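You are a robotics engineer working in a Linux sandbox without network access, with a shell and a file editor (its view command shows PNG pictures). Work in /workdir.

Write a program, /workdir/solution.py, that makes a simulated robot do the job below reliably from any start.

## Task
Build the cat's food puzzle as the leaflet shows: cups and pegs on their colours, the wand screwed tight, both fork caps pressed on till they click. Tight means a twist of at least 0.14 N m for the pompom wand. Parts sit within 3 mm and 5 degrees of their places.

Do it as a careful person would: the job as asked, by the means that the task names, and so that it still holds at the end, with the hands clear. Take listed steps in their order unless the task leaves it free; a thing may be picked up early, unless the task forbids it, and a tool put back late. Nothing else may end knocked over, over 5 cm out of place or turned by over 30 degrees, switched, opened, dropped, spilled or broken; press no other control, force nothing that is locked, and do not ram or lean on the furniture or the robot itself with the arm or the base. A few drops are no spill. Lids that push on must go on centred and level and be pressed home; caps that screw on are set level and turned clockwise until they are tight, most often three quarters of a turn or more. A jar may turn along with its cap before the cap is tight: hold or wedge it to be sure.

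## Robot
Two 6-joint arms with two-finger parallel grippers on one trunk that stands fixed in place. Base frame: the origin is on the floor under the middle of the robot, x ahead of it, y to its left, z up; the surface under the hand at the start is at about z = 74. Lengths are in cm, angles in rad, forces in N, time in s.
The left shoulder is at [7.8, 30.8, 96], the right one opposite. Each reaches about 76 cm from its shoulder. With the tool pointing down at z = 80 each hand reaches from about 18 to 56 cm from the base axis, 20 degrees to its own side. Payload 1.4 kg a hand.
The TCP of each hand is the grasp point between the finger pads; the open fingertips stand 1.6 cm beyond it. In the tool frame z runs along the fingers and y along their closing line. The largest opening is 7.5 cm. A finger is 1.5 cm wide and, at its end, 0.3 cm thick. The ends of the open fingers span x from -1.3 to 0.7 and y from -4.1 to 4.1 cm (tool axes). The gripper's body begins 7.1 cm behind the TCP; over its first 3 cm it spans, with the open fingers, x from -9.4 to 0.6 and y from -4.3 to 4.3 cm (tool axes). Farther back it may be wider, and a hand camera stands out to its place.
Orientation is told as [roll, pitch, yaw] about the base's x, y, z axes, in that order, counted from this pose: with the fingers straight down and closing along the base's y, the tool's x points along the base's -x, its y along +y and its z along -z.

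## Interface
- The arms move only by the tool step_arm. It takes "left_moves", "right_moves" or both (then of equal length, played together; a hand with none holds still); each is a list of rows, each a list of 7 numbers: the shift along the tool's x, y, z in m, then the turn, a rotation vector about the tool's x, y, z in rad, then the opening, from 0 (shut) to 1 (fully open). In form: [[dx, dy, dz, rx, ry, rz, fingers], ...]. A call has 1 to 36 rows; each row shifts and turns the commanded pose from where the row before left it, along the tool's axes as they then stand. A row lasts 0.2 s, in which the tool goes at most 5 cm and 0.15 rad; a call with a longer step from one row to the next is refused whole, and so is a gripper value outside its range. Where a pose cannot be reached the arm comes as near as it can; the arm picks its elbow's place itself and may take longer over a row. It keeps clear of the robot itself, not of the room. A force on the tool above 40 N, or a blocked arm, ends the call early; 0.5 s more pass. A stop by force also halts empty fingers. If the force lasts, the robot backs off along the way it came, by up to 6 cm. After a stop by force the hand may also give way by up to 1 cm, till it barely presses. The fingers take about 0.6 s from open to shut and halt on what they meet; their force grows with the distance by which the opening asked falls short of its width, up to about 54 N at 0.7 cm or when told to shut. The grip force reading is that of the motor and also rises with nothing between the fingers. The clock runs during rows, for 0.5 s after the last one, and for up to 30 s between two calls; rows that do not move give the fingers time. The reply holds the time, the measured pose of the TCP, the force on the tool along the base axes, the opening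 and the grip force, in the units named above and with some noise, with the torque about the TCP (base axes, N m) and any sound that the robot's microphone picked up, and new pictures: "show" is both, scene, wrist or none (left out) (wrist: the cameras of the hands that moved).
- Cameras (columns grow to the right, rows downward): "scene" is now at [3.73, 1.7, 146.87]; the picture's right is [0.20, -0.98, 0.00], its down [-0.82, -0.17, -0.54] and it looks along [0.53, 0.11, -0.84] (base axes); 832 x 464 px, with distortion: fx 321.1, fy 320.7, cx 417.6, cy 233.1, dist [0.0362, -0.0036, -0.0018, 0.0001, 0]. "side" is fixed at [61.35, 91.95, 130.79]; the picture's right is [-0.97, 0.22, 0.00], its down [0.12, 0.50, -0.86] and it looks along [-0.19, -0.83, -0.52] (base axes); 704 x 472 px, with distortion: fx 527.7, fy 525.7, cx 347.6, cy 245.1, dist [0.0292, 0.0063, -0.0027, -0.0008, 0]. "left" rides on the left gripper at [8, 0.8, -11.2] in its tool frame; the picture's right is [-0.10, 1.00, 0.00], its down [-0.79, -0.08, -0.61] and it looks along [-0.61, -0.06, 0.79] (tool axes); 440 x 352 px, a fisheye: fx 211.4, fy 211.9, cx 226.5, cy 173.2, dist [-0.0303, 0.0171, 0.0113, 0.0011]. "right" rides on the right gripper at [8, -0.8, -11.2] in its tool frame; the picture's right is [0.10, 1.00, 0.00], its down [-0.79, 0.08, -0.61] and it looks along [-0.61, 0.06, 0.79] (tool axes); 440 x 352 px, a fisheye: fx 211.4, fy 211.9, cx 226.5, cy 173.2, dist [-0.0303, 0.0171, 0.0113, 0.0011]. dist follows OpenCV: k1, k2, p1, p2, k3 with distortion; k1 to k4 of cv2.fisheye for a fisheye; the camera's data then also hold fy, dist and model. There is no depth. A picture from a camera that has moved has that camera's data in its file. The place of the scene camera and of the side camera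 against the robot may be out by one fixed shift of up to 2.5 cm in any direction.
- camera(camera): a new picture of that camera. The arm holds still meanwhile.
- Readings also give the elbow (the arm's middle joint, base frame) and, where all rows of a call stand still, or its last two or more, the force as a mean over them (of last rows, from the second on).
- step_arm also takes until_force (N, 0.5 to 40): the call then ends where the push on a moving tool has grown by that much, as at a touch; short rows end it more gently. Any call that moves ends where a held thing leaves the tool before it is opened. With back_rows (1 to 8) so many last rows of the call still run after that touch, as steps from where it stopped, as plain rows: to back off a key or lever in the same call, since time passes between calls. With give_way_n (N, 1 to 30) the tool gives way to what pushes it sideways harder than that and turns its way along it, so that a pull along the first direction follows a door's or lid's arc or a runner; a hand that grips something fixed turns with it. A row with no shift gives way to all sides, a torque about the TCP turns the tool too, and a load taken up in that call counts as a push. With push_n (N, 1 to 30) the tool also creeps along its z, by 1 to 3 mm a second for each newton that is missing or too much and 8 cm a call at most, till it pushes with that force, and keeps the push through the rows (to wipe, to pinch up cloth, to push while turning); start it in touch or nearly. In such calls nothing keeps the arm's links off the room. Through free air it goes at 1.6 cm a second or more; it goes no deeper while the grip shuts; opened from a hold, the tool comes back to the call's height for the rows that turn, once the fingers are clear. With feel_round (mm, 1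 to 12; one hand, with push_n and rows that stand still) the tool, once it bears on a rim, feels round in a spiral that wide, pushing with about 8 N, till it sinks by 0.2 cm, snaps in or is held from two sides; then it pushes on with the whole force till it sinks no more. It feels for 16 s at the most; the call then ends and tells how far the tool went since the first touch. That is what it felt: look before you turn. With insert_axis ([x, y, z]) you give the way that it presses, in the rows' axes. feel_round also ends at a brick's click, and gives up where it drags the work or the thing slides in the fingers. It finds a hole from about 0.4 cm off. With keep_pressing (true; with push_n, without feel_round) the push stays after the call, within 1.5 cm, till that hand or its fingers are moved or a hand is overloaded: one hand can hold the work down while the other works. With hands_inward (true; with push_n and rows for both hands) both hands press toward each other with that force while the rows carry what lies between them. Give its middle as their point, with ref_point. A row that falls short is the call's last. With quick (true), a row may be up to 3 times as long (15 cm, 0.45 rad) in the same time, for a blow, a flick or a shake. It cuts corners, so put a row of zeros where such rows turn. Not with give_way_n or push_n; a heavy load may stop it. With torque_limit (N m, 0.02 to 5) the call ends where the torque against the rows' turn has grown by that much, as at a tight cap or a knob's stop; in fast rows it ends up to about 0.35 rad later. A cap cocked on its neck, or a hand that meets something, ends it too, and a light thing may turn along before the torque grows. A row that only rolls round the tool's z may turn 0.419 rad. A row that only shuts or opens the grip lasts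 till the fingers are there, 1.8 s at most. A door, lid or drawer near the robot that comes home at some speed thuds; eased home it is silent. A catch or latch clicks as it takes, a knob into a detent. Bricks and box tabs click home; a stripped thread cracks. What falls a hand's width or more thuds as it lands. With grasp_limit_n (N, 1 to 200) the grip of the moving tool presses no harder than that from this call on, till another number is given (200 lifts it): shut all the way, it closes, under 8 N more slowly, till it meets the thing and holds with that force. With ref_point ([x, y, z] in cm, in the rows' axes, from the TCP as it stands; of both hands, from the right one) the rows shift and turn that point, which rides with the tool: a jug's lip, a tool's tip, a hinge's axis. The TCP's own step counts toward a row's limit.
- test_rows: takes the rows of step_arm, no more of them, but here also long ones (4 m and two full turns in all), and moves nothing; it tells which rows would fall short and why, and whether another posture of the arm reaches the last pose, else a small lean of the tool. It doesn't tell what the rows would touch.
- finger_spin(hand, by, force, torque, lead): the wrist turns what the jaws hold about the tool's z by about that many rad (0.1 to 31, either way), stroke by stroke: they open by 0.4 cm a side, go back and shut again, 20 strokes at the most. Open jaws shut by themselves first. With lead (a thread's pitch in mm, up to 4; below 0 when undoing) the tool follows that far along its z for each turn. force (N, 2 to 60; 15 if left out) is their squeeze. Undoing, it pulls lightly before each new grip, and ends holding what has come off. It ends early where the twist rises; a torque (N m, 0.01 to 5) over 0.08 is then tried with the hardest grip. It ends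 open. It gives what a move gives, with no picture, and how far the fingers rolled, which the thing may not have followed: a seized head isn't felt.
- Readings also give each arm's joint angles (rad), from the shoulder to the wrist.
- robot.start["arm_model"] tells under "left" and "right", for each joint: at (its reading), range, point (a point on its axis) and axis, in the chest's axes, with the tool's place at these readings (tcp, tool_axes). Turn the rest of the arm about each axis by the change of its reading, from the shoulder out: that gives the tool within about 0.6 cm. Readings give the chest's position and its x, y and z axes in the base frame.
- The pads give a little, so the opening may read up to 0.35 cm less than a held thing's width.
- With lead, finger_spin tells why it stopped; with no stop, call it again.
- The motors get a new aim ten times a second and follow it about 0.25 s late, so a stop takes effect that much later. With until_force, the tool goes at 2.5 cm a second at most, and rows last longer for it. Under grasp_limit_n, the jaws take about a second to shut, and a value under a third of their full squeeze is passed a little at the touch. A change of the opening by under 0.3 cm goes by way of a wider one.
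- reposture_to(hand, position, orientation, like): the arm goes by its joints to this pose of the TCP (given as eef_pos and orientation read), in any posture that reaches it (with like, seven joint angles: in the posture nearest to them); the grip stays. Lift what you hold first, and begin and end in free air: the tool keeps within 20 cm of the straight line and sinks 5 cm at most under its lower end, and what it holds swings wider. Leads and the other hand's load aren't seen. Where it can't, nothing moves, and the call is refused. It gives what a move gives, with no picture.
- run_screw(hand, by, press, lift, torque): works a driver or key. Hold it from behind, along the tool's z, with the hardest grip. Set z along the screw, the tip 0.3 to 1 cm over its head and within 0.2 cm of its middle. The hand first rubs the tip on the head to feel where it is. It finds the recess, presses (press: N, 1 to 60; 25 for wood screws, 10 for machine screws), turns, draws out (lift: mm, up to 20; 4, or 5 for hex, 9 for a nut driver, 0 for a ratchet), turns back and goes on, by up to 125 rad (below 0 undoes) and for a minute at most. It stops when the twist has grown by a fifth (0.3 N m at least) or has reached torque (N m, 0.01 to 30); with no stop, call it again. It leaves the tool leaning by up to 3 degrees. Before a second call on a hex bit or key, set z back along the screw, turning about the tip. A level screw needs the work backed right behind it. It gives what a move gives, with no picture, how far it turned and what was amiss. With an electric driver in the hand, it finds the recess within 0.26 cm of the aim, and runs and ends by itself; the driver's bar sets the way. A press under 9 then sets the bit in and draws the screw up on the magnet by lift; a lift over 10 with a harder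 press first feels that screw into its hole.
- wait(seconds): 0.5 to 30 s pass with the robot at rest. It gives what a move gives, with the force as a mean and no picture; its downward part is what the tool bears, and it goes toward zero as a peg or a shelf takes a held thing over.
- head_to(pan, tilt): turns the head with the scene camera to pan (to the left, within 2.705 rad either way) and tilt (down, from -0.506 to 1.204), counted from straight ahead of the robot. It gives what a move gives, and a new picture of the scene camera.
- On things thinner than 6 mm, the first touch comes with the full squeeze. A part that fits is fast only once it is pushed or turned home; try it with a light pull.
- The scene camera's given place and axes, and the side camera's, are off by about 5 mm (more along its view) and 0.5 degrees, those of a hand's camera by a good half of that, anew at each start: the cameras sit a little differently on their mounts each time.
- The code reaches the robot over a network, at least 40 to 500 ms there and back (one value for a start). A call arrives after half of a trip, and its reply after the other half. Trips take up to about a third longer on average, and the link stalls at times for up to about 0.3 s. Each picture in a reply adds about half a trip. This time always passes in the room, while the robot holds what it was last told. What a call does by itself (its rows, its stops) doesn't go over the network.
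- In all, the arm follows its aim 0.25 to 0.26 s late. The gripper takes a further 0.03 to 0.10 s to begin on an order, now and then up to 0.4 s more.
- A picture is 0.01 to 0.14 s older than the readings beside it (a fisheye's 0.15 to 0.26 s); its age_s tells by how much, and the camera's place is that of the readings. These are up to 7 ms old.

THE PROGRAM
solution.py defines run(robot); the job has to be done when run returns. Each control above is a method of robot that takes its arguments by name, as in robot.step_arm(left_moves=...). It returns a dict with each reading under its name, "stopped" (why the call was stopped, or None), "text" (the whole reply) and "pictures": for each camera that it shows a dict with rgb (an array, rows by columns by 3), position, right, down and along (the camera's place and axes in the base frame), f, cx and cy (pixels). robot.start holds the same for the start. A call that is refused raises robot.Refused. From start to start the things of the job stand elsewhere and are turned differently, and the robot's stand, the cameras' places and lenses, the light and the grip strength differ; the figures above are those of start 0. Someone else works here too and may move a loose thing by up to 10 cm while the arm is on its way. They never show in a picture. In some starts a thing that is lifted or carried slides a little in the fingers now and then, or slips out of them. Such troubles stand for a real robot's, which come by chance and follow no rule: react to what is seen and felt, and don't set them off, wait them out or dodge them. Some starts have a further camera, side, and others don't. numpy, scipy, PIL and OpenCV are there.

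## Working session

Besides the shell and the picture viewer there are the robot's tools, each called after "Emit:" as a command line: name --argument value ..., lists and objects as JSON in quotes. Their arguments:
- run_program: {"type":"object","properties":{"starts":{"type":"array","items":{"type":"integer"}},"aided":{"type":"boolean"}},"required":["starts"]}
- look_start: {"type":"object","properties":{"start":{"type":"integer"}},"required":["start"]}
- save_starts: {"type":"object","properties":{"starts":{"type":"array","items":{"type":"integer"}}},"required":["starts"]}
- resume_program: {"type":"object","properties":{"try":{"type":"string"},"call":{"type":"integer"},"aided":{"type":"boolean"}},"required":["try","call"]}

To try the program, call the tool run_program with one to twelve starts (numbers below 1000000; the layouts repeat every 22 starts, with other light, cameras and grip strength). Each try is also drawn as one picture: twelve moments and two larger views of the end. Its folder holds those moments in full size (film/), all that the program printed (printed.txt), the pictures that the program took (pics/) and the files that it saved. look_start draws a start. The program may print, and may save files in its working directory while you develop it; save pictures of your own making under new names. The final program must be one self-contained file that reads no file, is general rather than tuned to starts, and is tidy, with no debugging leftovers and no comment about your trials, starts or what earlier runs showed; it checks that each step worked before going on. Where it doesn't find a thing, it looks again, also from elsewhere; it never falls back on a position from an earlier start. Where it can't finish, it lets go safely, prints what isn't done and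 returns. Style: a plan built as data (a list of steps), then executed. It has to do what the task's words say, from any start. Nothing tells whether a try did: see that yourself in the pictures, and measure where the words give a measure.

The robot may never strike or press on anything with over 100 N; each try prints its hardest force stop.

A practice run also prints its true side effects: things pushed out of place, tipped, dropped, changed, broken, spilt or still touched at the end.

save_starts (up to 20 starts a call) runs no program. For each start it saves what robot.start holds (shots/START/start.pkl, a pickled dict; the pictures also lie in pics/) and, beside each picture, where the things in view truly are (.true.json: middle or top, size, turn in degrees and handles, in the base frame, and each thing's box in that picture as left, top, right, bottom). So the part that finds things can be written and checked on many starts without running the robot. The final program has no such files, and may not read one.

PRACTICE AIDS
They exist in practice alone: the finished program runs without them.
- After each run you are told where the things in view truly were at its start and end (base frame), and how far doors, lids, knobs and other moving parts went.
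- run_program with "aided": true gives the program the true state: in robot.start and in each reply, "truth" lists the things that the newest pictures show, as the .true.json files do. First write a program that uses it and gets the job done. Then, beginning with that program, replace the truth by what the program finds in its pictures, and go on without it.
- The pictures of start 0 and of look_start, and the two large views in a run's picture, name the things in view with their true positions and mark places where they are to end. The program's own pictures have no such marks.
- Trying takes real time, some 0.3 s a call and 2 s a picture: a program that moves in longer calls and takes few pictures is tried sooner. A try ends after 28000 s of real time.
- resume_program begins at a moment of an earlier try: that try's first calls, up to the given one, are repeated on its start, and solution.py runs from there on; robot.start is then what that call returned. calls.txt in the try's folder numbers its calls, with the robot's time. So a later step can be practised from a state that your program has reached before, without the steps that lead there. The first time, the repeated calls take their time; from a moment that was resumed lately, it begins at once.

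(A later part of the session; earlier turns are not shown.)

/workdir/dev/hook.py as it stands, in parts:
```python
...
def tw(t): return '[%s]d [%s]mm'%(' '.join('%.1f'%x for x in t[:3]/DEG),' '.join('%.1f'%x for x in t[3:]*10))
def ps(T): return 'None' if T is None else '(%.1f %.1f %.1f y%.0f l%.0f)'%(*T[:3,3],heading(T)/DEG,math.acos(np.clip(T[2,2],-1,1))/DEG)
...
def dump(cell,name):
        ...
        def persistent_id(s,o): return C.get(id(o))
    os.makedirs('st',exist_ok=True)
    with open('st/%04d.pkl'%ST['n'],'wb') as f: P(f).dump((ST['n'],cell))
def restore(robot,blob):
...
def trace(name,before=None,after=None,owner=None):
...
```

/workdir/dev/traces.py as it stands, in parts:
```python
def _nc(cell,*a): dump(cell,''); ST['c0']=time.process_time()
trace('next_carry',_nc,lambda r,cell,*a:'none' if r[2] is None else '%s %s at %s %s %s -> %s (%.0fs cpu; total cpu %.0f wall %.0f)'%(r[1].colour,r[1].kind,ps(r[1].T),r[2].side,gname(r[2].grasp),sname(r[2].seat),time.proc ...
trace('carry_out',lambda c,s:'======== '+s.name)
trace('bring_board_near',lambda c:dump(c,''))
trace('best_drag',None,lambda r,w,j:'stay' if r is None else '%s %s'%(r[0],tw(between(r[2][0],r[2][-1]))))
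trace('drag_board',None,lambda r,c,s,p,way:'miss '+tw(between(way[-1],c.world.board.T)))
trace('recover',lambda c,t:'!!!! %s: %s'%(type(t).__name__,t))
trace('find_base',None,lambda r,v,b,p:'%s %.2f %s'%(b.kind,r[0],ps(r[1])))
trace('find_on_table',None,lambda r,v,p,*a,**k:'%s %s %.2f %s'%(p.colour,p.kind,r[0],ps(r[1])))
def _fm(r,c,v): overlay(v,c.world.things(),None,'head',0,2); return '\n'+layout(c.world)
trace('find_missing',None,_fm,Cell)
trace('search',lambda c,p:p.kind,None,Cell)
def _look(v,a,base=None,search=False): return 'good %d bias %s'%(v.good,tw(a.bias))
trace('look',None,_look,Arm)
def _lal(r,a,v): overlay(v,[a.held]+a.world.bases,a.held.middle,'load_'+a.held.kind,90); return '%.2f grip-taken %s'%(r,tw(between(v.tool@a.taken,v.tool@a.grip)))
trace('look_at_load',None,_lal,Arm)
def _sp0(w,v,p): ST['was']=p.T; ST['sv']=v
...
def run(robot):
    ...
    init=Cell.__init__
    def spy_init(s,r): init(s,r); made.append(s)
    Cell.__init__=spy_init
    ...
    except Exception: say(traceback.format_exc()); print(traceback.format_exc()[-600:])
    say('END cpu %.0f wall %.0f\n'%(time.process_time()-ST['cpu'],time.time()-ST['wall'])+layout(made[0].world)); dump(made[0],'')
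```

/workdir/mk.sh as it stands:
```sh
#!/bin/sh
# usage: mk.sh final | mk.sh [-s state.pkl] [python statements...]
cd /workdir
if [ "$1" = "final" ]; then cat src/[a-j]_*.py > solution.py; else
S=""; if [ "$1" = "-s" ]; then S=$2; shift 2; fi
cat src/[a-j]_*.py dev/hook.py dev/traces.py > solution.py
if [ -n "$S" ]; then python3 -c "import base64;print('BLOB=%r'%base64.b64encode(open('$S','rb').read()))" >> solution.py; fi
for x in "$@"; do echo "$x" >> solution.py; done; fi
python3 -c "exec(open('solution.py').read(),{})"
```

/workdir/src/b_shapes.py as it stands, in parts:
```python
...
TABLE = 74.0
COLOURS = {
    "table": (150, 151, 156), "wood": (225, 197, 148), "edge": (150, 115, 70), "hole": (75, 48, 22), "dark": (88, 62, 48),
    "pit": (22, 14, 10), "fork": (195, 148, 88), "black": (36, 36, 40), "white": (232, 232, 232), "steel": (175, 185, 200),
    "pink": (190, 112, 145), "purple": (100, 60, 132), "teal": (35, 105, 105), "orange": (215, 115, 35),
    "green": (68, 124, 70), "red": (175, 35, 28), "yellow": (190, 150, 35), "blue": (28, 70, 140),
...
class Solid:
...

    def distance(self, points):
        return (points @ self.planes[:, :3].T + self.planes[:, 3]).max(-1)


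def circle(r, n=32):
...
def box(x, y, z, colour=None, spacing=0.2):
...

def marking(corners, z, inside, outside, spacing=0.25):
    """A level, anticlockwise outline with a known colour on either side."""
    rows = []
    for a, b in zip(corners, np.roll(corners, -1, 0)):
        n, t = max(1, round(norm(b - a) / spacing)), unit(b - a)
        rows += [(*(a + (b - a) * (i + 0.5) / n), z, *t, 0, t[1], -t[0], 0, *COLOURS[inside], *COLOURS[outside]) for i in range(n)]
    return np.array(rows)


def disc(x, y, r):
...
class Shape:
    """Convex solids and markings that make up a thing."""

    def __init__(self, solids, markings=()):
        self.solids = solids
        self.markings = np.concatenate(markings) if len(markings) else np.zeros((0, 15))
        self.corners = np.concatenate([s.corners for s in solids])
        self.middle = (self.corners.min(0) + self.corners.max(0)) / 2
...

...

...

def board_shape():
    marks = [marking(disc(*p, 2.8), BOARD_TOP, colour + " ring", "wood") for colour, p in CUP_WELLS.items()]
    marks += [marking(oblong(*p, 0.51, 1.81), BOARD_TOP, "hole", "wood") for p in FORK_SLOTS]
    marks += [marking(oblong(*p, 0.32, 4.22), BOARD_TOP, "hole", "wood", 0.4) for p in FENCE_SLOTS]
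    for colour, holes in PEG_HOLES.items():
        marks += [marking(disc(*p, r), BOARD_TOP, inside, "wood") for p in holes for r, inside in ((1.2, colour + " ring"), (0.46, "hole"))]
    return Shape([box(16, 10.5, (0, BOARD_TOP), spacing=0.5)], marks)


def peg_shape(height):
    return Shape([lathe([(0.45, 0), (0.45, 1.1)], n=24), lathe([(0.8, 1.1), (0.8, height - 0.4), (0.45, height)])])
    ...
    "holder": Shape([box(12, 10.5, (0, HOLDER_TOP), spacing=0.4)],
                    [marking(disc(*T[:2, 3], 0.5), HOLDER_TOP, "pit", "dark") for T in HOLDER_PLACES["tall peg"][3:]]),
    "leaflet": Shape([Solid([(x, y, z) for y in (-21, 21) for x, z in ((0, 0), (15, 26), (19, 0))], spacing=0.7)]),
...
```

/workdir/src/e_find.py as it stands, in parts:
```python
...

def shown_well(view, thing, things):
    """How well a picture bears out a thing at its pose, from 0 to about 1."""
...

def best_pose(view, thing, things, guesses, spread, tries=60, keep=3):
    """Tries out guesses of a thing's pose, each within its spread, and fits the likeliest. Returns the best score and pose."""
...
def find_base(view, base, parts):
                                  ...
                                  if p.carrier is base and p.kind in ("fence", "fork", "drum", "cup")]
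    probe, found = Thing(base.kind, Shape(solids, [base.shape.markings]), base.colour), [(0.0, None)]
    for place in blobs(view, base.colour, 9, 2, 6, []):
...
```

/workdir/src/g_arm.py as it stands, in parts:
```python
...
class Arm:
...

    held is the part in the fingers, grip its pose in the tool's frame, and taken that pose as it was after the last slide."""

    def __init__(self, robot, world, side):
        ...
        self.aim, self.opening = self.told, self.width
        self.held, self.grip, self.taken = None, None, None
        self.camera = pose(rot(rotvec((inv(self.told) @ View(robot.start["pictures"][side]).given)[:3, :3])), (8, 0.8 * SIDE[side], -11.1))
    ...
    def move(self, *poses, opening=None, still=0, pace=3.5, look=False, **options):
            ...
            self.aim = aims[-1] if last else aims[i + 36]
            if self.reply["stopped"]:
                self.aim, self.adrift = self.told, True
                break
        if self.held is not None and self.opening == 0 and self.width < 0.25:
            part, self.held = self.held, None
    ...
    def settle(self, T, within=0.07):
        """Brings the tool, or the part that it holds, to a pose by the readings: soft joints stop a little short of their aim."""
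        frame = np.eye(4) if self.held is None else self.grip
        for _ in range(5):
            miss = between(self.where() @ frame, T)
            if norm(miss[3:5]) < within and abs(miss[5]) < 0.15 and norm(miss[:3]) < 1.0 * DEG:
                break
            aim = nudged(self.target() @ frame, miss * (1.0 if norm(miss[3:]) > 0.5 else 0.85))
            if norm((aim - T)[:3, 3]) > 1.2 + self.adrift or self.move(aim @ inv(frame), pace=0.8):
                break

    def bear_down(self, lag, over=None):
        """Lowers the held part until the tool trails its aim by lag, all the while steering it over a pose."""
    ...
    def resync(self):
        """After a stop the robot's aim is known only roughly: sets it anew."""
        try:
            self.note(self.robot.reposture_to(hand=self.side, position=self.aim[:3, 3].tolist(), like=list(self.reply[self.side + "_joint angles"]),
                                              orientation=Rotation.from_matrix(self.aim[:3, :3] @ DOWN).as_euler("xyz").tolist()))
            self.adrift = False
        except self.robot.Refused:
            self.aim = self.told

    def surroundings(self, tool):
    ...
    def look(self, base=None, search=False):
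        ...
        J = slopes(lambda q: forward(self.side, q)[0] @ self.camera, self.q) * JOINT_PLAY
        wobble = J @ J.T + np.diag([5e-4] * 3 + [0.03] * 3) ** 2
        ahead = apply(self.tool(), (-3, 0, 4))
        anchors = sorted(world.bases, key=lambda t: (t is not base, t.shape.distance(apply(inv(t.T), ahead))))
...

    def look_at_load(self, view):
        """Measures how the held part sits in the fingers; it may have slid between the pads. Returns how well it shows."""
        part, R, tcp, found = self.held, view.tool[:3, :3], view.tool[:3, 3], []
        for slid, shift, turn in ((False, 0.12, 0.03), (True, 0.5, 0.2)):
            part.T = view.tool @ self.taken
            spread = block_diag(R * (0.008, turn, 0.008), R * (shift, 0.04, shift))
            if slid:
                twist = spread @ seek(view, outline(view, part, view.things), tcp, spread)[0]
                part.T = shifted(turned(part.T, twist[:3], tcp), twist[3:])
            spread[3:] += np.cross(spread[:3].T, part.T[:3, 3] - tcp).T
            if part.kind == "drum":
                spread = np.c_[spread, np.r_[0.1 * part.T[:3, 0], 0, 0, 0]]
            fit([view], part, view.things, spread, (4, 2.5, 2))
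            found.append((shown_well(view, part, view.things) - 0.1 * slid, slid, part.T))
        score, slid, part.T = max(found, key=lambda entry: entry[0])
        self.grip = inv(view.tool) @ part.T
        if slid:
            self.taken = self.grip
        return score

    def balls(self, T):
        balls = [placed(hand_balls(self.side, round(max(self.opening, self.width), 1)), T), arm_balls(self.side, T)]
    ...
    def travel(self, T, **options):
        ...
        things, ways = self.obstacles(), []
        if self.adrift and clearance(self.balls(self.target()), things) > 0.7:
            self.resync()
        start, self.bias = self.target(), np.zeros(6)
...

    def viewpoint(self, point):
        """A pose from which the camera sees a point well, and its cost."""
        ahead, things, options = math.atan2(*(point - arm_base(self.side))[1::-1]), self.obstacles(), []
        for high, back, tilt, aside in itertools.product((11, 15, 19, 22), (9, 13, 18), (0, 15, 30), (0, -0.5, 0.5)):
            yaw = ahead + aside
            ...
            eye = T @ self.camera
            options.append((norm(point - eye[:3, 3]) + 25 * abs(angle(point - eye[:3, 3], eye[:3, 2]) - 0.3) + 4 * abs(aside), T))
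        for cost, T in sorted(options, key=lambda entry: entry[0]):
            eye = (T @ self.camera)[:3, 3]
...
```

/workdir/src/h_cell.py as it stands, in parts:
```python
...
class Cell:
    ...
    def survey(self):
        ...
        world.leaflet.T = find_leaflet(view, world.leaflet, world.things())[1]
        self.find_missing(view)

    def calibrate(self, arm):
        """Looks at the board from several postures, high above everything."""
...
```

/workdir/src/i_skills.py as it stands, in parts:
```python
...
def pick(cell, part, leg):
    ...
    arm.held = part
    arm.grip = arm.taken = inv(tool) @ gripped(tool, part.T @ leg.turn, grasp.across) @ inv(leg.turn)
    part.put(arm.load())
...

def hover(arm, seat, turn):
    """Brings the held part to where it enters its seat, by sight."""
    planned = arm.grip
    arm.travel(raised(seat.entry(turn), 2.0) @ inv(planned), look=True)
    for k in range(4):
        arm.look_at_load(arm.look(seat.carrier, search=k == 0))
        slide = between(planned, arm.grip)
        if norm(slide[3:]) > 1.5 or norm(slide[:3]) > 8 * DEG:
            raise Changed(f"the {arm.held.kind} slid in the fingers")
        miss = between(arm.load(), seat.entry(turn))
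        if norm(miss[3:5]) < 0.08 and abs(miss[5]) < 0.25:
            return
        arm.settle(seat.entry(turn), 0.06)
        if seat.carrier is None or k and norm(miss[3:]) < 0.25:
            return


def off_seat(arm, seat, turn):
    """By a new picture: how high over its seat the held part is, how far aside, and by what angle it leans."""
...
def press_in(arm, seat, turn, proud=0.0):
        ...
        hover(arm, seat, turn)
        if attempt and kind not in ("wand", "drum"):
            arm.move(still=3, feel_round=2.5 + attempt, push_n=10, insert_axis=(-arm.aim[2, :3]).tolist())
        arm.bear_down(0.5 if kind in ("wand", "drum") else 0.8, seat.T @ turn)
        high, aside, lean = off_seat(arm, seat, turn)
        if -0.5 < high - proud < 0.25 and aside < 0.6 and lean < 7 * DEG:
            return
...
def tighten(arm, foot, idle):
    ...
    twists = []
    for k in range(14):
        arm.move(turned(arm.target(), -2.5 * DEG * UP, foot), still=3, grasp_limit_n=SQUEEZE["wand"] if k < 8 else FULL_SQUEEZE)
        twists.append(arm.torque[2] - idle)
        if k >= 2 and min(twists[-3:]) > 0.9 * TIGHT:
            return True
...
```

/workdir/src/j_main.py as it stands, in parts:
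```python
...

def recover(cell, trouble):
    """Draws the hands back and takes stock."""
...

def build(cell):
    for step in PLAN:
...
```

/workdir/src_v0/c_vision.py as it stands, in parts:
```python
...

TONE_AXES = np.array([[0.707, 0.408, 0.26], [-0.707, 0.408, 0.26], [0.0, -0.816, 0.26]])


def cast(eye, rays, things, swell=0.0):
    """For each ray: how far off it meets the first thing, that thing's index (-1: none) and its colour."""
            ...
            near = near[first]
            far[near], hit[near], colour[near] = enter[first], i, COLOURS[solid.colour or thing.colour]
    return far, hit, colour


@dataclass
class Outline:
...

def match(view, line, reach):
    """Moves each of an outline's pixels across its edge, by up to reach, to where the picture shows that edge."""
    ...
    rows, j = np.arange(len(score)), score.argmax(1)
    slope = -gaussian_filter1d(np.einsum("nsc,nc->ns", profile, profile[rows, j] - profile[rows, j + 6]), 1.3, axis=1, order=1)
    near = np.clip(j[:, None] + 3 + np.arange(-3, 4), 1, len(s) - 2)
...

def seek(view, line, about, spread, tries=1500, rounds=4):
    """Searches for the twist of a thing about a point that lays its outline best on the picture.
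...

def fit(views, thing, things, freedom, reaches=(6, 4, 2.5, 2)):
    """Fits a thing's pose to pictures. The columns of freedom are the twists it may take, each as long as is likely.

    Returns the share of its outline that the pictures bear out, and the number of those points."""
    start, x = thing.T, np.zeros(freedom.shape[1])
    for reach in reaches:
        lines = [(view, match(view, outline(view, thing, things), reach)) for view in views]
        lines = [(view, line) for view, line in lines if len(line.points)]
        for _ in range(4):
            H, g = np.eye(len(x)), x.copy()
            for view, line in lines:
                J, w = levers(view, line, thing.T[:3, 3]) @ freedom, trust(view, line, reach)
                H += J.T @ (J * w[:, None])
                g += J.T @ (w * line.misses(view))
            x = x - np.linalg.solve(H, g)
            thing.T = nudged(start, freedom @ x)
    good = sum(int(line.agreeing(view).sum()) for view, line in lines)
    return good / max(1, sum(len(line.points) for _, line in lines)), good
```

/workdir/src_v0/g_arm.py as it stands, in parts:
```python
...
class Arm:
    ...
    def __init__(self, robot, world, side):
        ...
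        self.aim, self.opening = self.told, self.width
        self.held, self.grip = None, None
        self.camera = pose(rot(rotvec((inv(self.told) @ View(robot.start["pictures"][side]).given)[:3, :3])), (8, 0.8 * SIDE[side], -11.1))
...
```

```bash
cd /workdir && cat > dev/lib.py <<'E'
import os,sys; os.environ["OMP_NUM_THREADS"]=os.environ["OPENBLAS_NUM_THREADS"]="1"; sys.path.insert(0,"/workdir")
import glob,json
exec(''.join(open(f).read() for f in sorted(glob.glob('/workdir/src/[a-j]_*.py'))))
exec(open('/workdir/dev/hook.py').read())
def say(*a): print(*a)
class Fake:
    start=None; Refused=KeyError
def state(f):
    blob=open(f,'rb').read(); c=restore(Fake(),blob)
    if os.path.exists(f[:-4]+'.rep'):
        r=pickle.load(open(f[:-4]+'.rep','rb'))
        for a in c.arms.values(): a.reply=r if a.side in r['pictures'] else {}
    return c
def picture(f):
    j=json.load(open(f[:-4]+'.json')); j['rgb']=cv2.imread(f)[...,::-1].copy(); return View(j)
def show(view,things,centre=None,r=90,scale=3):
    im=cv2.resize(view.rgb,None,fx=scale,fy=scale,interpolation=cv2.INTER_CUBIC)
    for t in things:
        l=match(view,outline(view,t,getattr(view,'things',things)),2)
        if not len(l.points): continue
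        for p,o in zip(view.project(apply(t.T,l.points)),l.agreeing(view)): cv2.circle(im,(int(round(((p[0]+.5)*scale-.5)*8)),int(round(((p[1]+.5)*scale-.5)*8))),8,(0,255,0) if o else (255,0,255),-1,cv2.LINE_AA,3)
    if centre is not None:
        im=cv2.copyMakeBorder(im,1500,1500,1500,1500,0); x,y=(np.clip(view.project(centre),0,view.size)*scale+1500).astype(int); im=im[y-r*scale:y+r*scale,x-r*scale:x+r*scale]
    return im[::-1,::-1].copy() if view.fisheye else im
def tile(ims,cols,f='/workdir/v/a.png'):
    h=max(i.shape[0] for i in ims); w=max(i.shape[1] for i in ims)
    ims=[cv2.copyMakeBorder(i,0,h-i.shape[0],0,w-i.shape[1],0) for i in ims]
    while len(ims)%cols: ims.append(ims[0]*0)
    cv2.imwrite(f,np.vstack([np.hstack(ims[i:i+cols]) for i in range(0,len(ims),cols)])[...,::-1])
E
cat > /tmp/t.py <<'E'
exec(open('/workdir/dev/lib.py').read())
c=state('runs/024_start9/st/0106.pkl'); W=c.world; a=c.arms['right']; fork=W.parts[1]; seat=W.board.T@PLAN[1].places[0].local; ims=[]
for n in ('141','153','158','171'):
    v=picture('runs/024_start9/pics/%s_right.png'%n); told=v.given@inv(a.camera); q=joints('right',told)[0]; T=forward('right',sagged(q,W.errors('right')))[0]@a.mount()
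    x,cov=W.x.copy(),W.cov.copy(); tool=T@inv(a.mount()); fork.put(tool@inv(GRASPS['fork'][14].G))
    things=W.things()+gripper(tool,3.52)
    print(W.absorb(v,lambda x:T,np.diag([.01]*3+[.4]*3)**2,[W.board],things,True)); W.x,W.cov=x,cov; W.arrange()
    tool2=v.T@inv(a.mount()); print('bias',tw(between(tool,tool2)))
    fork.put(tool2@inv(GRASPS['fork'][14].G)); T0=fork.T
    print(' nominal vs seat',tw(between(seat,T0)))
    v.things=[fork]+gripper(tool2,3.52)
    fork.colour='edge' if n=='141' else 'edge'
    v.things=W.things()+gripper(tool2,3.52)
    print(fit([v],fork,v.things,np.diag([.03]*3+[.5]*3)),tw(between(seat,fork.T)),tw(between(T0,fork.T)))
    ims.append(show(v,[fork,W.board],fork.middle,50,5))
tile(ims,2)
E
python3 /tmp/t.py
```

```text
(334, 341)
bias [-0.1 -0.1 -0.2]d [0.0 -2.2 -1.0]mm
 nominal vs seat [-0.2 -0.4 179.7]d [0.3 -2.2 34.7]mm
(0.875, 63) [-0.1 0.6 179.9]d [1.1 -2.5 32.2]mm [-0.6 0.1 0.2]d [0.8 -0.4 -2.5]mm
(324, 352)
bias [-0.3 0.1 -0.2]d [1.0 -2.3 -1.7]mm
 nominal vs seat [-8.4 0.4 179.6]d [1.5 -0.0 19.1]mm
(0.6712328767123288, 49) [8.5 -0.6 -178.6]d [2.9 -0.2 16.6]mm [-0.2 -0.1 1.4]d [1.4 -0.1 -2.5]mm
(329, 359)
bias [-0.2 -0.1 -0.1]d [0.8 -1.3 0.3]mm
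 nominal vs seat [-11.7 -0.0 179.2]d [3.5 0.9 12.9]mm
(0.8490566037735849, 45) [12.0 -0.1 -178.8]d [5.1 0.8 10.5]mm [-0.1 -0.2 1.2]d [1.6 -0.1 -2.5]mm
(328, 355)
bias [-0.2 -0.3 0.1]d [0.4 -0.0 1.8]mm
 nominal vs seat [-9.0 -0.7 179.6]d [3.3 -0.3 13.1]mm
(0.647887323943662, 46) [8.1 0.3 -178.9]d [4.0 -0.5 10.4]mm [-0.3 0.6 1.0]d [0.8 -0.2 -2.7]mm
```

```bash
cd /workdir && cat > /tmp/t.py <<'E'
exec(open('/workdir/dev/lib.py').read())
src=open('src/c_vision.py').read(); src=src[src.index('def match'):src.index('def seek')]
src=src.replace("    slope = -gauss","    profile=255*(profile/255)**GAMMA\n    slope = -gauss"); exec(src)
c=state('runs/024_start9/st/0106.pkl'); W=c.world; a=c.arms['right']; fork=W.parts[1]; wand=W.parts[0]
for n in ('141','134','132','069','058'):
  for GAMMA in (1,1.5,2.2):
    v=picture('runs/024_start9/pics/%s_right.png'%n); told=v.given@inv(a.camera); q=joints('right',told)[0]; T=forward('right',sagged(q,W.errors('right')))[0]@a.mount()
    x,cov=W.x.copy(),W.cov.copy(); tool=T@inv(a.mount())
    things=W.things()+gripper(tool,3.52)
    base=W.holder if n in('134','058') else W.board
    g=W.absorb(v,lambda x:T,np.diag([.01]*3+[.4]*3)**2,[base],things,True)
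    l=match(v,outline(v,base,things),2); m=l.misses(v); ok=l.found&(abs(m)<1.5); dark=l.steps[:,2]<0
    s='base miss dark-inside %.2f (%d) bright-inside %.2f (%d) rms %.2f'%(m[ok&dark].mean(),(ok&dark).sum(),m[ok&~dark].mean(),(ok&~dark).sum(),m[ok].std())
    W.x,W.cov=x,cov; W.arrange()
    tool2=v.T@inv(a.mount())
    if n=='141':
        F=fork.T; fork.put(tool2@inv(GRASPS['fork'][14].G)); T0=fork.T; v.things=W.things()+gripper(tool2,3.52)
        s+=' %s %s'%(fit([v],fork,v.things,np.diag([.03]*3+[.5]*3)),tw(between(T0,fork.T))); fork.put(F,W.holder)
    print(n,GAMMA,s)
E
python3 /tmp/t.py 2>&1 | grep -v Warn
```

```text
  s='base miss dark-inside %.2f (%d) bright-inside %.2f (%d) rms %.2f'%(m[ok&dark].mean(),(ok&dark).sum(),m[ok&~dark].mean(),(ok&~dark).sum(),m[ok].std())
  ret = ret.dtype.type(ret / rcount)
141 1 base miss dark-inside -0.13 (261) bright-inside 0.00 (85) rms 0.26 (0.9142857142857143, 64) [-0.3 0.2 0.3]d [0.9 -0.2 -2.6]mm
141 1.5 base miss dark-inside -0.25 (262) bright-inside 0.05 (85) rms 0.28 (0.9027777777777778, 65) [-0.2 0.0 0.4]d [0.6 -0.2 -2.2]mm
141 2.2 base miss dark-inside -0.38 (257) bright-inside 0.07 (85) rms 0.34 (0.8450704225352113, 60) [-0.4 0.4 0.4]d [0.1 -0.3 -1.4]mm
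134 1 base miss dark-inside 0.01 (169) bright-inside nan (0) rms 0.38
134 1.5 base miss dark-inside -0.04 (165) bright-inside nan (0) rms 0.40
134 2.2 base miss dark-inside -0.08 (161) bright-inside nan (0) rms 0.43
132 1 base miss dark-inside -0.14 (201) bright-inside 0.02 (105) rms 0.21
132 1.5 base miss dark-inside -0.22 (202) bright-inside 0.04 (106) rms 0.21
132 2.2 base miss dark-inside -0.34 (203) bright-inside 0.05 (102) rms 0.29
069 1 base miss dark-inside 0.00 (354) bright-inside -0.02 (135) rms 0.23
069 1.5 base miss dark-inside -0.13 (354) bright-inside -0.00 (135) rms 0.20
069 2.2 base miss dark-inside -0.27 (351) bright-inside 0.01 (136) rms 0.23
058 1 base miss dark-inside -0.04 (107) bright-inside nan (0) rms 0.41
058 1.5 base miss dark-inside -0.11 (104) bright-inside nan (0) rms 0.47
058 2.2 base miss dark-inside -0.09 (99) bright-inside nan (0) rms 0.47
```

```bash
cd /workdir && python3 - <<'E'
def sub(p,a,b,n=1):
    s=open(p).read(); assert s.count(a)>=1,(p,a); assert n==0 or s.count(a)==n,(p,a,s.count(a)); open(p,'w').write(s.replace(a,b))
B='src/b_shapes.py'
sub(B,'''def marking(corners, z, inside, outside, spacing=0.25):
    """A level, anticlockwise outline with a known colour on either side."""
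    rows = []
    for a, b in zip(corners, np.roll(corners, -1, 0)):
        n, t = max(1, round(norm(b - a) / spacing)), unit(b - a)
        rows += [(*(a + (b - a) * (i + 0.5) / n), z, *t, 0, t[1], -t[0], 0, *COLOURS[inside], *COLOURS[outside]) for i in range(n)]
    return np.array(rows)
''','''def border(corners, z, inside, outside):
    """Points along a level, anticlockwise outline, each with its tangent, its normal and the colour on either side."""
    rows = []
    for a, b in zip(corners, np.roll(corners, -1, 0)):
        n, t = max(1, round(norm(b - a) / 0.3)), unit(b - a)
        rows += [(*(a + (b - a) * (i + 0.5) / n), z, *t, 0, t[1], -t[0], 0, *COLOURS[inside], *COLOURS[outside]) for i in range(n)]
    return rows
''')
sub(B,'''    """Convex solids and markings that make up a thing."""

    def __init__(self, solids, markings=()):
        self.solids = solids
        self.markings = np.concatenate(markings) if len(markings) else np.zeros((0, 15))
''','''    """Convex solids that make up a thing, and patches on top of the first: each an outline, its colour and the one round it, if it is sharp."""

    def __init__(self, solids, patches=()):
        self.solids, self.patches, self.top = solids, patches, solids[0].corners[:, 2].max()
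        self.markings = np.reshape([row for p in patches if p[2] for row in border(p[0], self.top, *p[1:])], (-1, 15))
        self.paint = np.zeros((640, 640, 3), np.uint8) if patches else None
        for corners, colour, _ in patches:
            cv2.fillConvexPoly(self.paint, np.int32(np.round(20 * corners + 320)), COLOURS[colour])
''')
sub(B,'''    def distance(self, points):
        return np.min([s.distance(points) for s in self.solids], 0)
''','''    def painted(self, points, colours):
        """The colours of points on the thing, with the patches laid over."""
        x, y = np.int32(np.clip(np.round(20 * points[:, :2] + 320), 0, 639)).T
        paint = self.paint[y, x]
        return np.where((paint.any(1) & (abs(points[:, 2] - self.top) < 0.01))[:, None], paint, colours)

    def distance(self, points):
        return np.min([s.distance(points) for s in self.solids], 0)
''')
s=open(B).read(); i=s.index('def board_shape'); j=s.index('def peg_shape')
s=s[:i]+'''def board_shape():
    patches = [patch for colour, p in CUP_WELLS.items() for patch in ((disc(*p, 2.8), colour + " ring", "wood"), (disc(*p, 2.15), "edge", None))]
    patches += [(oblong(*p, 0.51, 1.81), "hole", "wood") for p in FORK_SLOTS] + [(oblong(*p, 0.32, 4.22), "hole", "wood") for p in FENCE_SLOTS]
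    for colour, holes in PEG_HOLES.items():
        for p in holes:
            patches += [(disc(*p, 1.2), colour + " ring", "wood"), (disc(*p, 0.46), "hole", "wood")]
    return Shape([box(16, 10.5, (0, BOARD_TOP), spacing=0.5)], patches + [(disc(*STUD, 0.5), "steel", None)])


'''+s[j:]
s=s.replace('''[marking(disc(*T[:2, 3], 0.5), HOLDER_TOP, "pit", "dark") for T''','''[(disc(*T[:2, 3], 0.5), "pit", "dark") for T''')
s=s.replace(''' + [(disc(*STUD, 0.5), "steel", None)]''','')
open(B,'w').write(s)
sub('src/e_find.py','Shape(solids, [base.shape.markings])','Shape(solids, base.shape.patches)')
C='src/c_vision.py'
sub(C,'''COLOURS[solid.colour or thing.colour]
''','''COLOURS[solid.colour or thing.colour]
        if thing.shape.patches:
            on = hit == i
            colour[on] = thing.shape.painted(start + d[on] * far[on, None], colour[on])
''')
s=open(C).read(); i=s.index('def fit(views')
s=s[:i]+'''def fit(views, thing, things, freedom, reaches=(6, 4, 2.5, 2)):
    """Fits a thing's pose to pictures. The columns of freedom are the twists it may take, each as long as is likely.

    Blur makes a thing look a little stouter or slimmer than it is, so that is fitted along."""
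    start, x = thing.T, np.zeros(freedom.shape[1] + 1)
    for reach in reaches:
        lines = [(view, match(view, outline(view, thing, things), reach)) for view in views]
        for _ in range(4):
            H, g = np.eye(len(x)), x.copy()
            for view, line in lines:
                if len(line.points):
                    J, w = np.c_[levers(view, line, thing.T[:3, 3]) @ freedom, np.full(len(line.points), BLUR)], trust(view, line, reach)
                    H += J.T @ (J * w[:, None])
                    g += J.T @ (w * (line.misses(view) + BLUR * x[-1]))
            x = x - np.linalg.solve(H, g)
            thing.T = nudged(start, freedom @ x[:-1])


def support(view, thing, things):
    """How many points of a thing's outline a picture bears out, and how many should show."""
    line = match(view, outline(view, thing, things), 2)
    return (np.sum(line.found * np.sqrt(line.like) * np.exp(-0.5 * line.misses(view) ** 2)) if len(line.points) else 0.0), len(line.points)


def shown_well(view, thing, things):
    """How well a picture bears out a thing at its pose, from 0 to about 1."""
    good, shown = support(view, thing, things)
    return good / (shown + 3) if shown >= 8 else 0.0


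'''
s=s.replace('''TONE_AXES = np.array([[0.707, 0.408, 0.26], [-0.707, 0.408, 0.26], [0.0, -0.816, 0.26]])


''','').replace('''pictures


class View''','''pictures

TONE_AXES = np.array([[0.707, 0.408, 0.26], [-0.707, 0.408, 0.26], [0.0, -0.816, 0.26]])
BLUR = 0.3


class View''')
open(C,'w').write(s)
F='src/e_find.py'; s=open(F).read(); i=s.index('def shown_well'); j=s.index('def best_pose'); open(F,'w').write(s[:i]+s[j:])
G='src/g_arm.py'
sub(G,'''    held is the part in the fingers, grip its pose in the tool's frame, and taken that pose as it was after the last slide."""''','''    held is the part in the fingers and grip its pose in the tool's frame. The arm is adrift while its aim is known only roughly."""''')
sub(G,"self.held, self.grip, self.taken = None, None, None","self.held, self.grip = None, None")
sub(G,'''            if self.reply["stopped"]:
                self.aim, self.adrift = self.told, True
                break
''','''            if self.reply["stopped"] or "push_n" in options:
                self.aim, self.adrift = raised(self.told, -0.06 * options.get("push_n", 0)), True
                break
''')
sub(G,'''        """Brings the tool, or the part that it holds, to a pose by the readings: soft joints stop a little short of their aim."""
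        frame = np.eye(4) if self.held is None else self.grip
''','''        """Brings the tool, or the part that it holds, to a pose by the readings: soft joints stop a little short of their aim.

        Returns whether it had to move."""
        frame, reply = np.eye(4) if self.held is None else self.grip, self.reply
''')
sub(G,'''self.move(aim @ inv(frame), pace=0.8):
                break
''','''self.move(aim @ inv(frame), pace=0.8):
                break
        return self.reply is not reply
''')
sub(G,'''        """After a stop the robot's aim is known only roughly: sets it anew."""
        try:
''','''        """In free air, sets the robot's aim anew."""
        self.aim = self.told
        if clearance(self.balls(self.target()), self.obstacles()) < 0.7:
            return
        try:
''')
sub(G,'''        except self.robot.Refused:
            self.aim = self.told
''','''        except self.robot.Refused:
            pass
''')
sub(G,'''        if self.adrift and clearance(self.balls(self.target()), things) > 0.7:
''','''        if self.adrift or norm(self.lag()) > 1.2:
''')
sub(G,'''        wobble = J @ J.T + np.diag([5e-4] * 3 + [0.03] * 3) ** 2
''','''        bent = 1 + max(0.0, norm(self.force) - 3)
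        wobble = J @ J.T + np.diag([5e-4 * bent] * 3 + [0.03 * bent] * 3) ** 2
''')
s=open(G).read(); i=s.index('    def look_at_load'); j=s.index('    def balls')
s=s[:i]+'''    def look_at_load(self, view):
        """Measures how the held part sits in the fingers; it may have slid between the pads."""
        part, R, tcp, found = self.held, view.tool[:3, :3], view.tool[:3, 3], []
        for slid, shift, turn in ((False, 0.09, 0.03), (True, 0.5, 0.2)):
            part.T = view.tool @ self.grip
            spread = block_diag(R * (0.008, turn, 0.008), R * (shift, 0.04, shift))
            if slid:
                twist = spread @ seek(view, outline(view, part, view.things), tcp, spread)[0]
                part.T = shifted(turned(part.T, twist[:3], tcp), twist[3:])
            spread[3:] += np.cross(spread[:3].T, part.T[:3, 3] - tcp).T
            if part.kind == "drum":
                spread = np.c_[spread, np.r_[0.1 * part.T[:3, 0], 0, 0, 0]]
            fit([view], part, view.things, spread, (4, 2.5, 2))
            good, shown = support(view, part, view.things)
            found.append((good - 0.3 * shown - slid * (4 + 0.12 * shown), part.T))
        part.T = max(found, key=lambda entry: entry[0])[1]
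        self.grip = inv(view.tool) @ part.T

'''+s[j:]
s=s.replace('''    def viewpoint(self, point):
        """A pose from which the camera sees a point well, and its cost."""''','''    def viewpoint(self, point, unlike=None):
        """A pose from which the camera sees a point well, if need be from another side than an earlier picture did, and its cost."""''')
s=s.replace('''(0, 15, 30), (0, -0.5, 0.5)):''','''(0, 15, 30), (0, -0.5, 0.5, -0.9, 0.9)):''')
s=s.replace('''            options.append((norm(point - eye[:3, 3]) + 25 * abs(angle(point - eye[:3, 3], eye[:3, 2]) - 0.3) + 4 * abs(aside), T))
''','''            sight = point - eye[:3, 3]
            same = 0 if unlike is None else max(0, 0.8 - angle(sight[:2], (point - unlike.eye)[:2]))
            options.append((norm(sight) + 25 * abs(angle(sight, eye[:3, 2]) - 0.3) + 4 * abs(aside) + 40 * same, T))
''')
open(G,'w').write(s)
I='src/i_skills.py'
sub(I,'arm.grip = arm.taken =','arm.grip =',0)
sub(I,'''        miss = between(arm.load(), seat.entry(turn))
        if norm(miss[3:5]) < 0.08 and abs(miss[5]) < 0.25:
            return
        arm.settle(seat.entry(turn), 0.06)
        if seat.carrier is None or k and norm(miss[3:]) < 0.25:
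            return
''','''        miss = between(arm.load(), seat.entry(turn))
        if not arm.settle(seat.entry(turn), 0.07) or seat.carrier is None or k and norm(miss[3:]) < 0.25:
            return
''')
sub(I,'''        if attempt and kind not in ("wand", "drum"):
            arm.move(still=3, feel_round=2.5 + attempt, push_n=10, insert_axis=(-arm.aim[2, :3]).tolist())
        arm.bear_down(0.5 if kind in ("wand", "drum") else 0.8, seat.T @ turn)
''','''        if attempt and kind not in ("wand", "drum"):
            arm.move(still=3, feel_round=2.5 + attempt, push_n=10, insert_axis=(-arm.aim[2, :3]).tolist())
        else:
            arm.bear_down(0.5 if kind in ("wand", "drum") else 0.8, seat.T @ turn)
''')
sub(I,'''        arm.move(turned(arm.target(), -2.5 * DEG * UP, foot)''','''        arm.move(turned(arm.target(), -2 * DEG * UP, foot)''')
sub(I,'''        if k >= 2 and min(twists[-3:]) > 0.9 * TIGHT:''','''        if k >= 1 and (min(twists[-2:]) > TIGHT or twists[-1] > 1.5 * TIGHT):''')
sub(I,"for k in range(14):","for k in range(16):")
E
sed -n '/def close_view/,$p' src/h_cell.py | head -5
```

```text
    def close_view(self, point, base=None):
        """A picture of a place from near by, taken by a free hand; nothing if none can see it."""
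        options = [(*arm.viewpoint(np.asarray(point, float)), arm) for arm in self.arms.values() if arm.held is None]
        _, T, arm = min(options, key=lambda entry: entry[0])
        if T is not None:
```

```bash
cd /workdir && python3 - <<'E'
H='src/h_cell.py'; s=open(H).read(); i=s.index('    def close_view')
s=s[:i]+'''    def close_view(self, point, base=None, unlike=None):
        """A picture of a place from near by, taken by a free hand; nothing if none can see it."""
        options = [(*arm.viewpoint(np.asarray(point, float), unlike), arm) for arm in self.arms.values() if arm.held is None]
        cost, T, arm = min(options, key=lambda entry: entry[0])
        if cost < 70:
            self.park(but=arm)
            arm.travel(T, opening=OPEN, look=True)
            return arm.look(base, search=True)

    def find_missing(self, view, wanted):
        """Looks for the parts whose place isn't known: in a head picture, then from near by, and for the wanted kinds all over the table."""
        world, scores = self.world, {}
        for part in [p for p in world.parts if p.T is None]:
            near = world.last_seen.get(part)
            score, T = find_on_table(view, part, world.things(), near is not None, near)
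            if score < SURE and near is not None:
                score, T = max((score, T), find_on_table(view, part, world.things(), True), key=lambda entry: entry[0])
            part.put(T if score > 0.2 else None)
            scores[part] = score
        for part, score in scores.items():
            if score < SURE or part in world.last_seen or "peg" in part.kind:
                if not self.search(part, score < SURE and part.kind in wanted) and score < SURE:
                    part.put(None)

    def search(self, part, everywhere):
        world = self.world
        leads = ([] if part.T is None else [part.middle]) + ([world.last_seen[part]] if part in world.last_seen else [])
        spots = [np.array([x, y]) for x in (32, 50, 66) for y in (-42, -18, 6, 30, 54) if everywhere]
        spots.sort(key=lambda p: norm(p - (leads[-1][:2] if leads else (50, -30 if "peg" in part.kind else 50))))
        for point in leads + spots:
            view = self.close_view((*point[:2], TABLE + 1))
            if view is not None:
                score, T = find_on_table(view, part, view.things, True, point, 18)
                if score > 0.45:
                    part.put(T)
                    if "peg" in part.kind:
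                        self.look_from_aside(part, view)
                    return True
        return False

    def look_from_aside(self, peg, first):
        """A peg that stands looks like one that lies pointing away: a second picture tells them apart."""
        if angle((peg.T[:3, 2] * (1, 1, 0)), (peg.middle - first.eye) * (1, 1, 0)) < 0.6 or upright(peg.T):
            second = self.close_view(peg.middle, unlike=first)
            if second is not None:
                found = [peg.T, find_on_table(second, peg, second.things, True, peg.middle, 6)[1]]
                spread = level_freedom(0.5, 0.05)
                peg.put(max((T for T in found if T is not None),
                            key=lambda T: sum(best_pose(view, peg, view.things, [T], spread, 300)[0] for view in (first, second))))

    def review(self, wanted=()):
        """Parks the arms and looks whether the loose parts are still in their places."""
        world = self.world
        self.park()
        view = self.head_view(*HEAD_POSES[0])
        for part in world.parts:
            if part.T is not None and part.carrier is None and all(part is not arm.held for arm in self.arms.values()):
                if len(outline(view, part, world.things()).points) > 12:
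                    if best_pose(view, part, world.things(), [part.T], level_freedom(0.5, 0.03), 200)[0] < 0.25:
                        world.lose(part, part.T)
        self.find_missing(view, wanted)
'''
s=s.replace("        self.find_missing(view)\n\n    def calibrate","        self.find_missing(view, RESTS)\n\n    def calibrate")
open(H,'w').write(s)
J='src/j_main.py'; s=open(J).read(); i=s.index('def recover'); j=s.index('def build')
s=s[:i]+'''def recover(cell, trouble, wanted=()):
    """Draws the hands back and takes stock."""
    print("trouble:", trouble)
    if not isinstance(trouble, Changed):
        try:
            for arm in cell.arms.values():
                if clearance(arm.balls(arm.tool()), arm.obstacles()) < 1.0:
                    arm.rise(4)
            cell.review(wanted)
        except Trouble as more:
            print("trouble:", more)


def empty_hands(cell):
    """Puts down whatever a hand still holds."""
    for attempt in range(4):
        arm = cell.loaded_arm()
        try:
            if arm is not None:
                put_away(cell.world, arm, [lambda: [seat for seat in resting_places(cell.world, arm.held) if attempt < 2 or not seat.depth]])
        except Trouble as trouble:
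            recover(cell, trouble)


def carry_out(cell, step):
    """Brings the step's parts to their places, one carry after the other."""
    world, place, leg, mishaps = cell.world, None, None, 0
    empty_hands(cell)
    for _ in range(12 * len(step.places)):
        arm, places = cell.loaded_arm(), open_places(world, step)
        if not places or mishaps > 5 or arm is not None and leg is None:
            break
        try:
            if arm is None:
                place, part, leg = next_carry(cell, places)
                if leg is None:
                    mishaps += 2
                    raise Trouble(f"no way to get at a part for the {step.name}")
                pick(cell, part, leg)
            elif leg.seat.local is not place.local:
                put_away(world, arm, [lambda: [leg.seat]])
            else:
                part = arm.held
                seat, turn = destination(world, arm, [lambda: place.seats(world.board), lambda: resting_places(world, part)])
                if seat.local is not place.local:
                    leg.seat = seat
                    continue
                step.fasten(arm, seat, turn)
                let_go(world, arm, seat, turn)
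                part.fitted, mishaps, cell.shunned = place, 0, []
        except Trouble as trouble:
            mishaps += 1
            recover(cell, trouble, {place.kind for place in places})
    empty_hands(cell)


'''+s[j:]
open(J,'w').write(s)
T='dev/traces.py'; s=open(T).read()
s=s.replace("def _fm(r,c,v):","def _fm(r,c,v,w):").replace("lambda c,p:p.kind,None,Cell","lambda c,p,e:p.kind,lambda r,c,p,e:ps(p.T),Cell").replace("lambda c,t:'!!!!","lambda c,t,*a:'!!!!")
s=s.replace("""def _look(v,a,base=None,search=False): return 'good %d bias %s'%(v.good,tw(a.bias))""","""def _look(v,a,base=None,search=False):
    dump(ST['cell'],'lk'); pickle.dump({k:x for k,x in a.reply.items() if k!='text'},open('lk/%04d.rep'%ST['n'],'wb'))
    return 'good %d bias %s'%(v.good,tw(a.bias))""")
s=s.replace("""return '%.2f grip-taken %s'%(r,tw(between(v.tool@a.taken,v.tool@a.grip)))
trace('look_at_load',None,""","""return '%.0f/%d moved %s'%(*support(v,a.held,v.things),tw(between(v.tool@ST['grip'],v.tool@a.grip)))
trace('look_at_load',lambda a,v:ST.update(grip=a.grip),""")
s=s.replace("dump(cell,'')","dump(cell,'st')").replace("dump(c,'')","dump(c,'st')").replace("dump(made[0],'')","dump(made[0],'st')").replace("made.append(s)","made.append(s); ST['cell']=s")
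open(T,'w').write(s)
K='dev/hook.py'; s=open(K).read()
s=s.replace("os.makedirs('st',exist_ok=True)","os.makedirs(name,exist_ok=True)").replace("open('st/%04d.pkl'%ST['n'],'wb')","open(name+'/%04d.pkl'%ST['n'],'wb')")
open(K,'w').write(s)
E
./mk.sh && cat > /tmp/t.py <<'E'
exec(open('/workdir/dev/lib.py').read())
c=state('runs/024_start9/st/0106.pkl'); W=c.world; a=c.arms['right']; fork=W.parts[1]; seat=W.board.T@PLAN[1].places[0].local; ims=[]
a.held=fork; a.grip=inv(GRASPS['fork'][14].G); a.width=3.52
for n in ('141','147','151','153','158','162','164','171'):
    v=picture('runs/024_start9/pics/%s_right.png'%n); told=v.given@inv(a.camera); q=joints('right',told)[0]; T=forward('right',sagged(q,W.errors('right')))[0]@a.mount()
    x,cov=W.x.copy(),W.cov.copy(); tool=T@inv(a.mount())
    W.absorb(v,lambda x:T,np.diag([.01]*3+[.4]*3)**2,[W.board],a.surroundings(tool),True); W.x,W.cov=x,cov; W.arrange()
    v.tool=v.T@inv(a.mount()); v.things=a.surroundings(v.tool); g=a.grip; t0=time.time(); a.look_at_load(v)
    print(n,support(v,fork,v.things),tw(between(v.tool@g,v.tool@a.grip)),tw(between(seat@at(0,0,0,math.pi),fork.T)),time.time()-t0)
    ims.append(show(v,[fork,W.board],fork.middle,45,3))
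tile(ims,4)
E
python3 /tmp/t.py
```

```text
141 (np.float64(56.38846852085535), 72) [-0.2 1.5 0.0]d [-1.1 -0.3 0.2]mm [0.1 1.4 -0.3]d [-0.9 -2.4 34.9]mm 0.35869359970092773
147 (np.float64(59.57466334389129), 74) [-0.1 1.4 0.1]d [-2.0 0.0 -0.4]mm [-0.1 3.3 0.2]d [-3.1 -0.4 15.9]mm 0.40288281440734863
151 (np.float64(55.67845290314177), 71) [-0.2 -1.1 0.0]d [1.6 -0.2 0.4]mm [-0.6 0.1 0.1]d [1.2 -0.1 15.9]mm 0.40651988983154297
153 (np.float64(62.916101241000206), 74) [0.1 -0.7 0.5]d [1.6 0.2 -1.9]mm [-0.6 -4.2 0.4]d [1.5 -0.3 17.2]mm 0.3565363883972168
158 (np.float64(61.21258255142803), 71) [0.0 -0.2 -0.0]d [0.2 -0.0 -0.0]mm [-0.3 -6.5 0.2]d [3.9 0.6 11.0]mm 0.41137194633483887
162 (np.float64(57.97527406325939), 73) [0.0 0.3 -0.0]d [-0.2 0.1 0.3]mm [-0.1 -4.4 0.2]d [0.1 0.3 40.3]mm 0.3966684341430664
164 (np.float64(56.698159654478076), 70) [-0.0 0.4 -0.0]d [-0.4 -0.1 0.3]mm [-0.3 -0.1 0.5]d [-1.6 -0.6 18.3]mm 0.3945193290710449
171 (np.float64(61.1011913953909), 74) [0.1 -0.8 0.0]d [0.4 0.0 -0.3]mm [0.2 -4.9 0.4]d [3.4 -0.5 11.4]mm 0.40338826179504395
```

View /workdir/v/a.png

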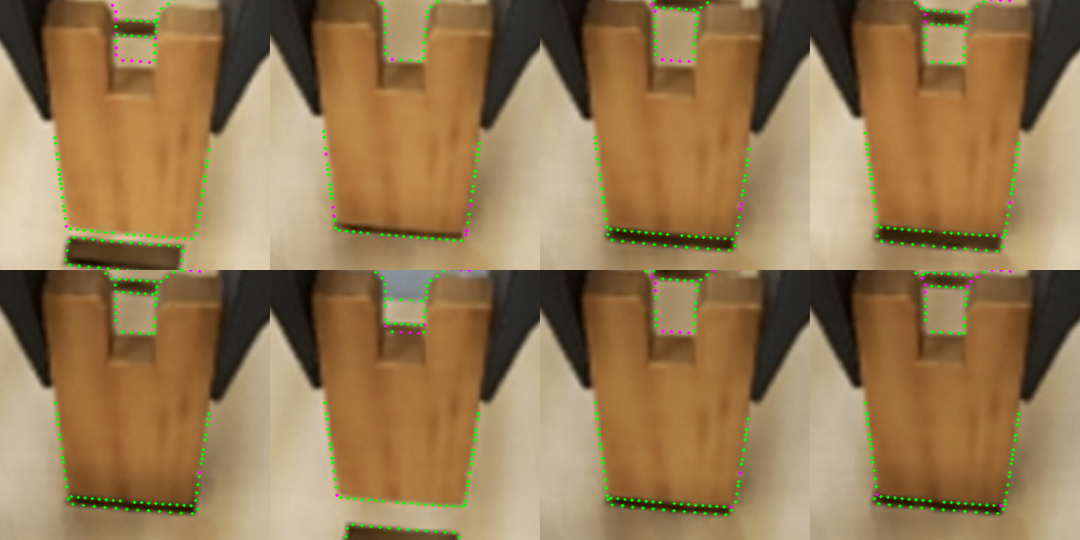

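```bash
cd /workdir && cat > dev/ed.py <<'E'
def sub(p,a,b,n=1):
    p=next(__import__('glob').iglob('/workdir/src/%s_*.py'%p)) if len(p)==1 else p
    s=open(p).read(); assert s.count(a)>=1,(p,a); assert n==0 or s.count(a)==n,(p,a,s.count(a)); open(p,'w').write(s.replace(a,b))
def span(p,a,b,new):
    p=next(__import__('glob').iglob('/workdir/src/%s_*.py'%p)) if len(p)==1 else p
    s=open(p).read(); i=s.index(a); j=len(s) if b is None else s.index(b,i+1); open(p,'w').write(s[:i]+new+s[j:])
E
python3 - <<'E'
exec(open('/workdir/dev/ed.py').read())
sub('g','''    held is the part in the fingers and grip its pose in the tool's frame. The arm is adrift while its aim is known only roughly."""''','''    held is the part in the fingers, grip its pose in the tool's frame, and taken that pose as it was after the last slide.
    The arm is adrift while its aim is known only roughly."""''')
sub('g',"self.held, self.grip = None, None","self.held, self.grip, self.taken = None, None, None")
sub('g',"            part.T = view.tool @ self.grip\n","            part.T = view.tool @ self.taken\n")
sub('g',"(4 + 0.12 * shown), part.T))","(4 + 0.12 * shown), slid, part.T))")
sub('g','''        part.T = max(found, key=lambda entry: entry[0])[1]
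        self.grip = inv(view.tool) @ part.T
''','''        _, slid, part.T = max(found, key=lambda entry: entry[0])
        self.grip = inv(view.tool) @ part.T
        return slid
''')
sub('g','''it may have slid between the pads."""''','''returns whether it has slid between the pads."""''')
sub('i','arm.grip = inv(','arm.grip = arm.taken = inv(',0)
span('i','def hover','def off_seat','''def hover(arm, seat, turn):
    """Brings the held part to where it enters its seat, by sight. The grip is measured higher up, clear of the seat's edges."""
    planned = arm.grip
    arm.travel(raised(seat.entry(turn), 3.0) @ inv(planned), look=True)
    if arm.look_at_load(arm.look(seat.carrier, search=True)):
        arm.taken = arm.grip
    slide = between(planned, arm.grip)
    if norm(slide[3:]) > 1.5 or norm(slide[:3]) > 8 * DEG:
        raise Changed(f"the {arm.held.kind} slid in the fingers")
    arm.settle(seat.entry(turn), 0.15)
    if seat.carrier is not None:
        arm.look(seat.carrier)
        arm.settle(seat.entry(turn), 0.06)


''')
sub('dev/traces.py',"return '%.0f/%d moved","return ('SLID ' if r else '')+'%.0f/%d moved")
E
./mk.sh
```

```text
(no output)
```

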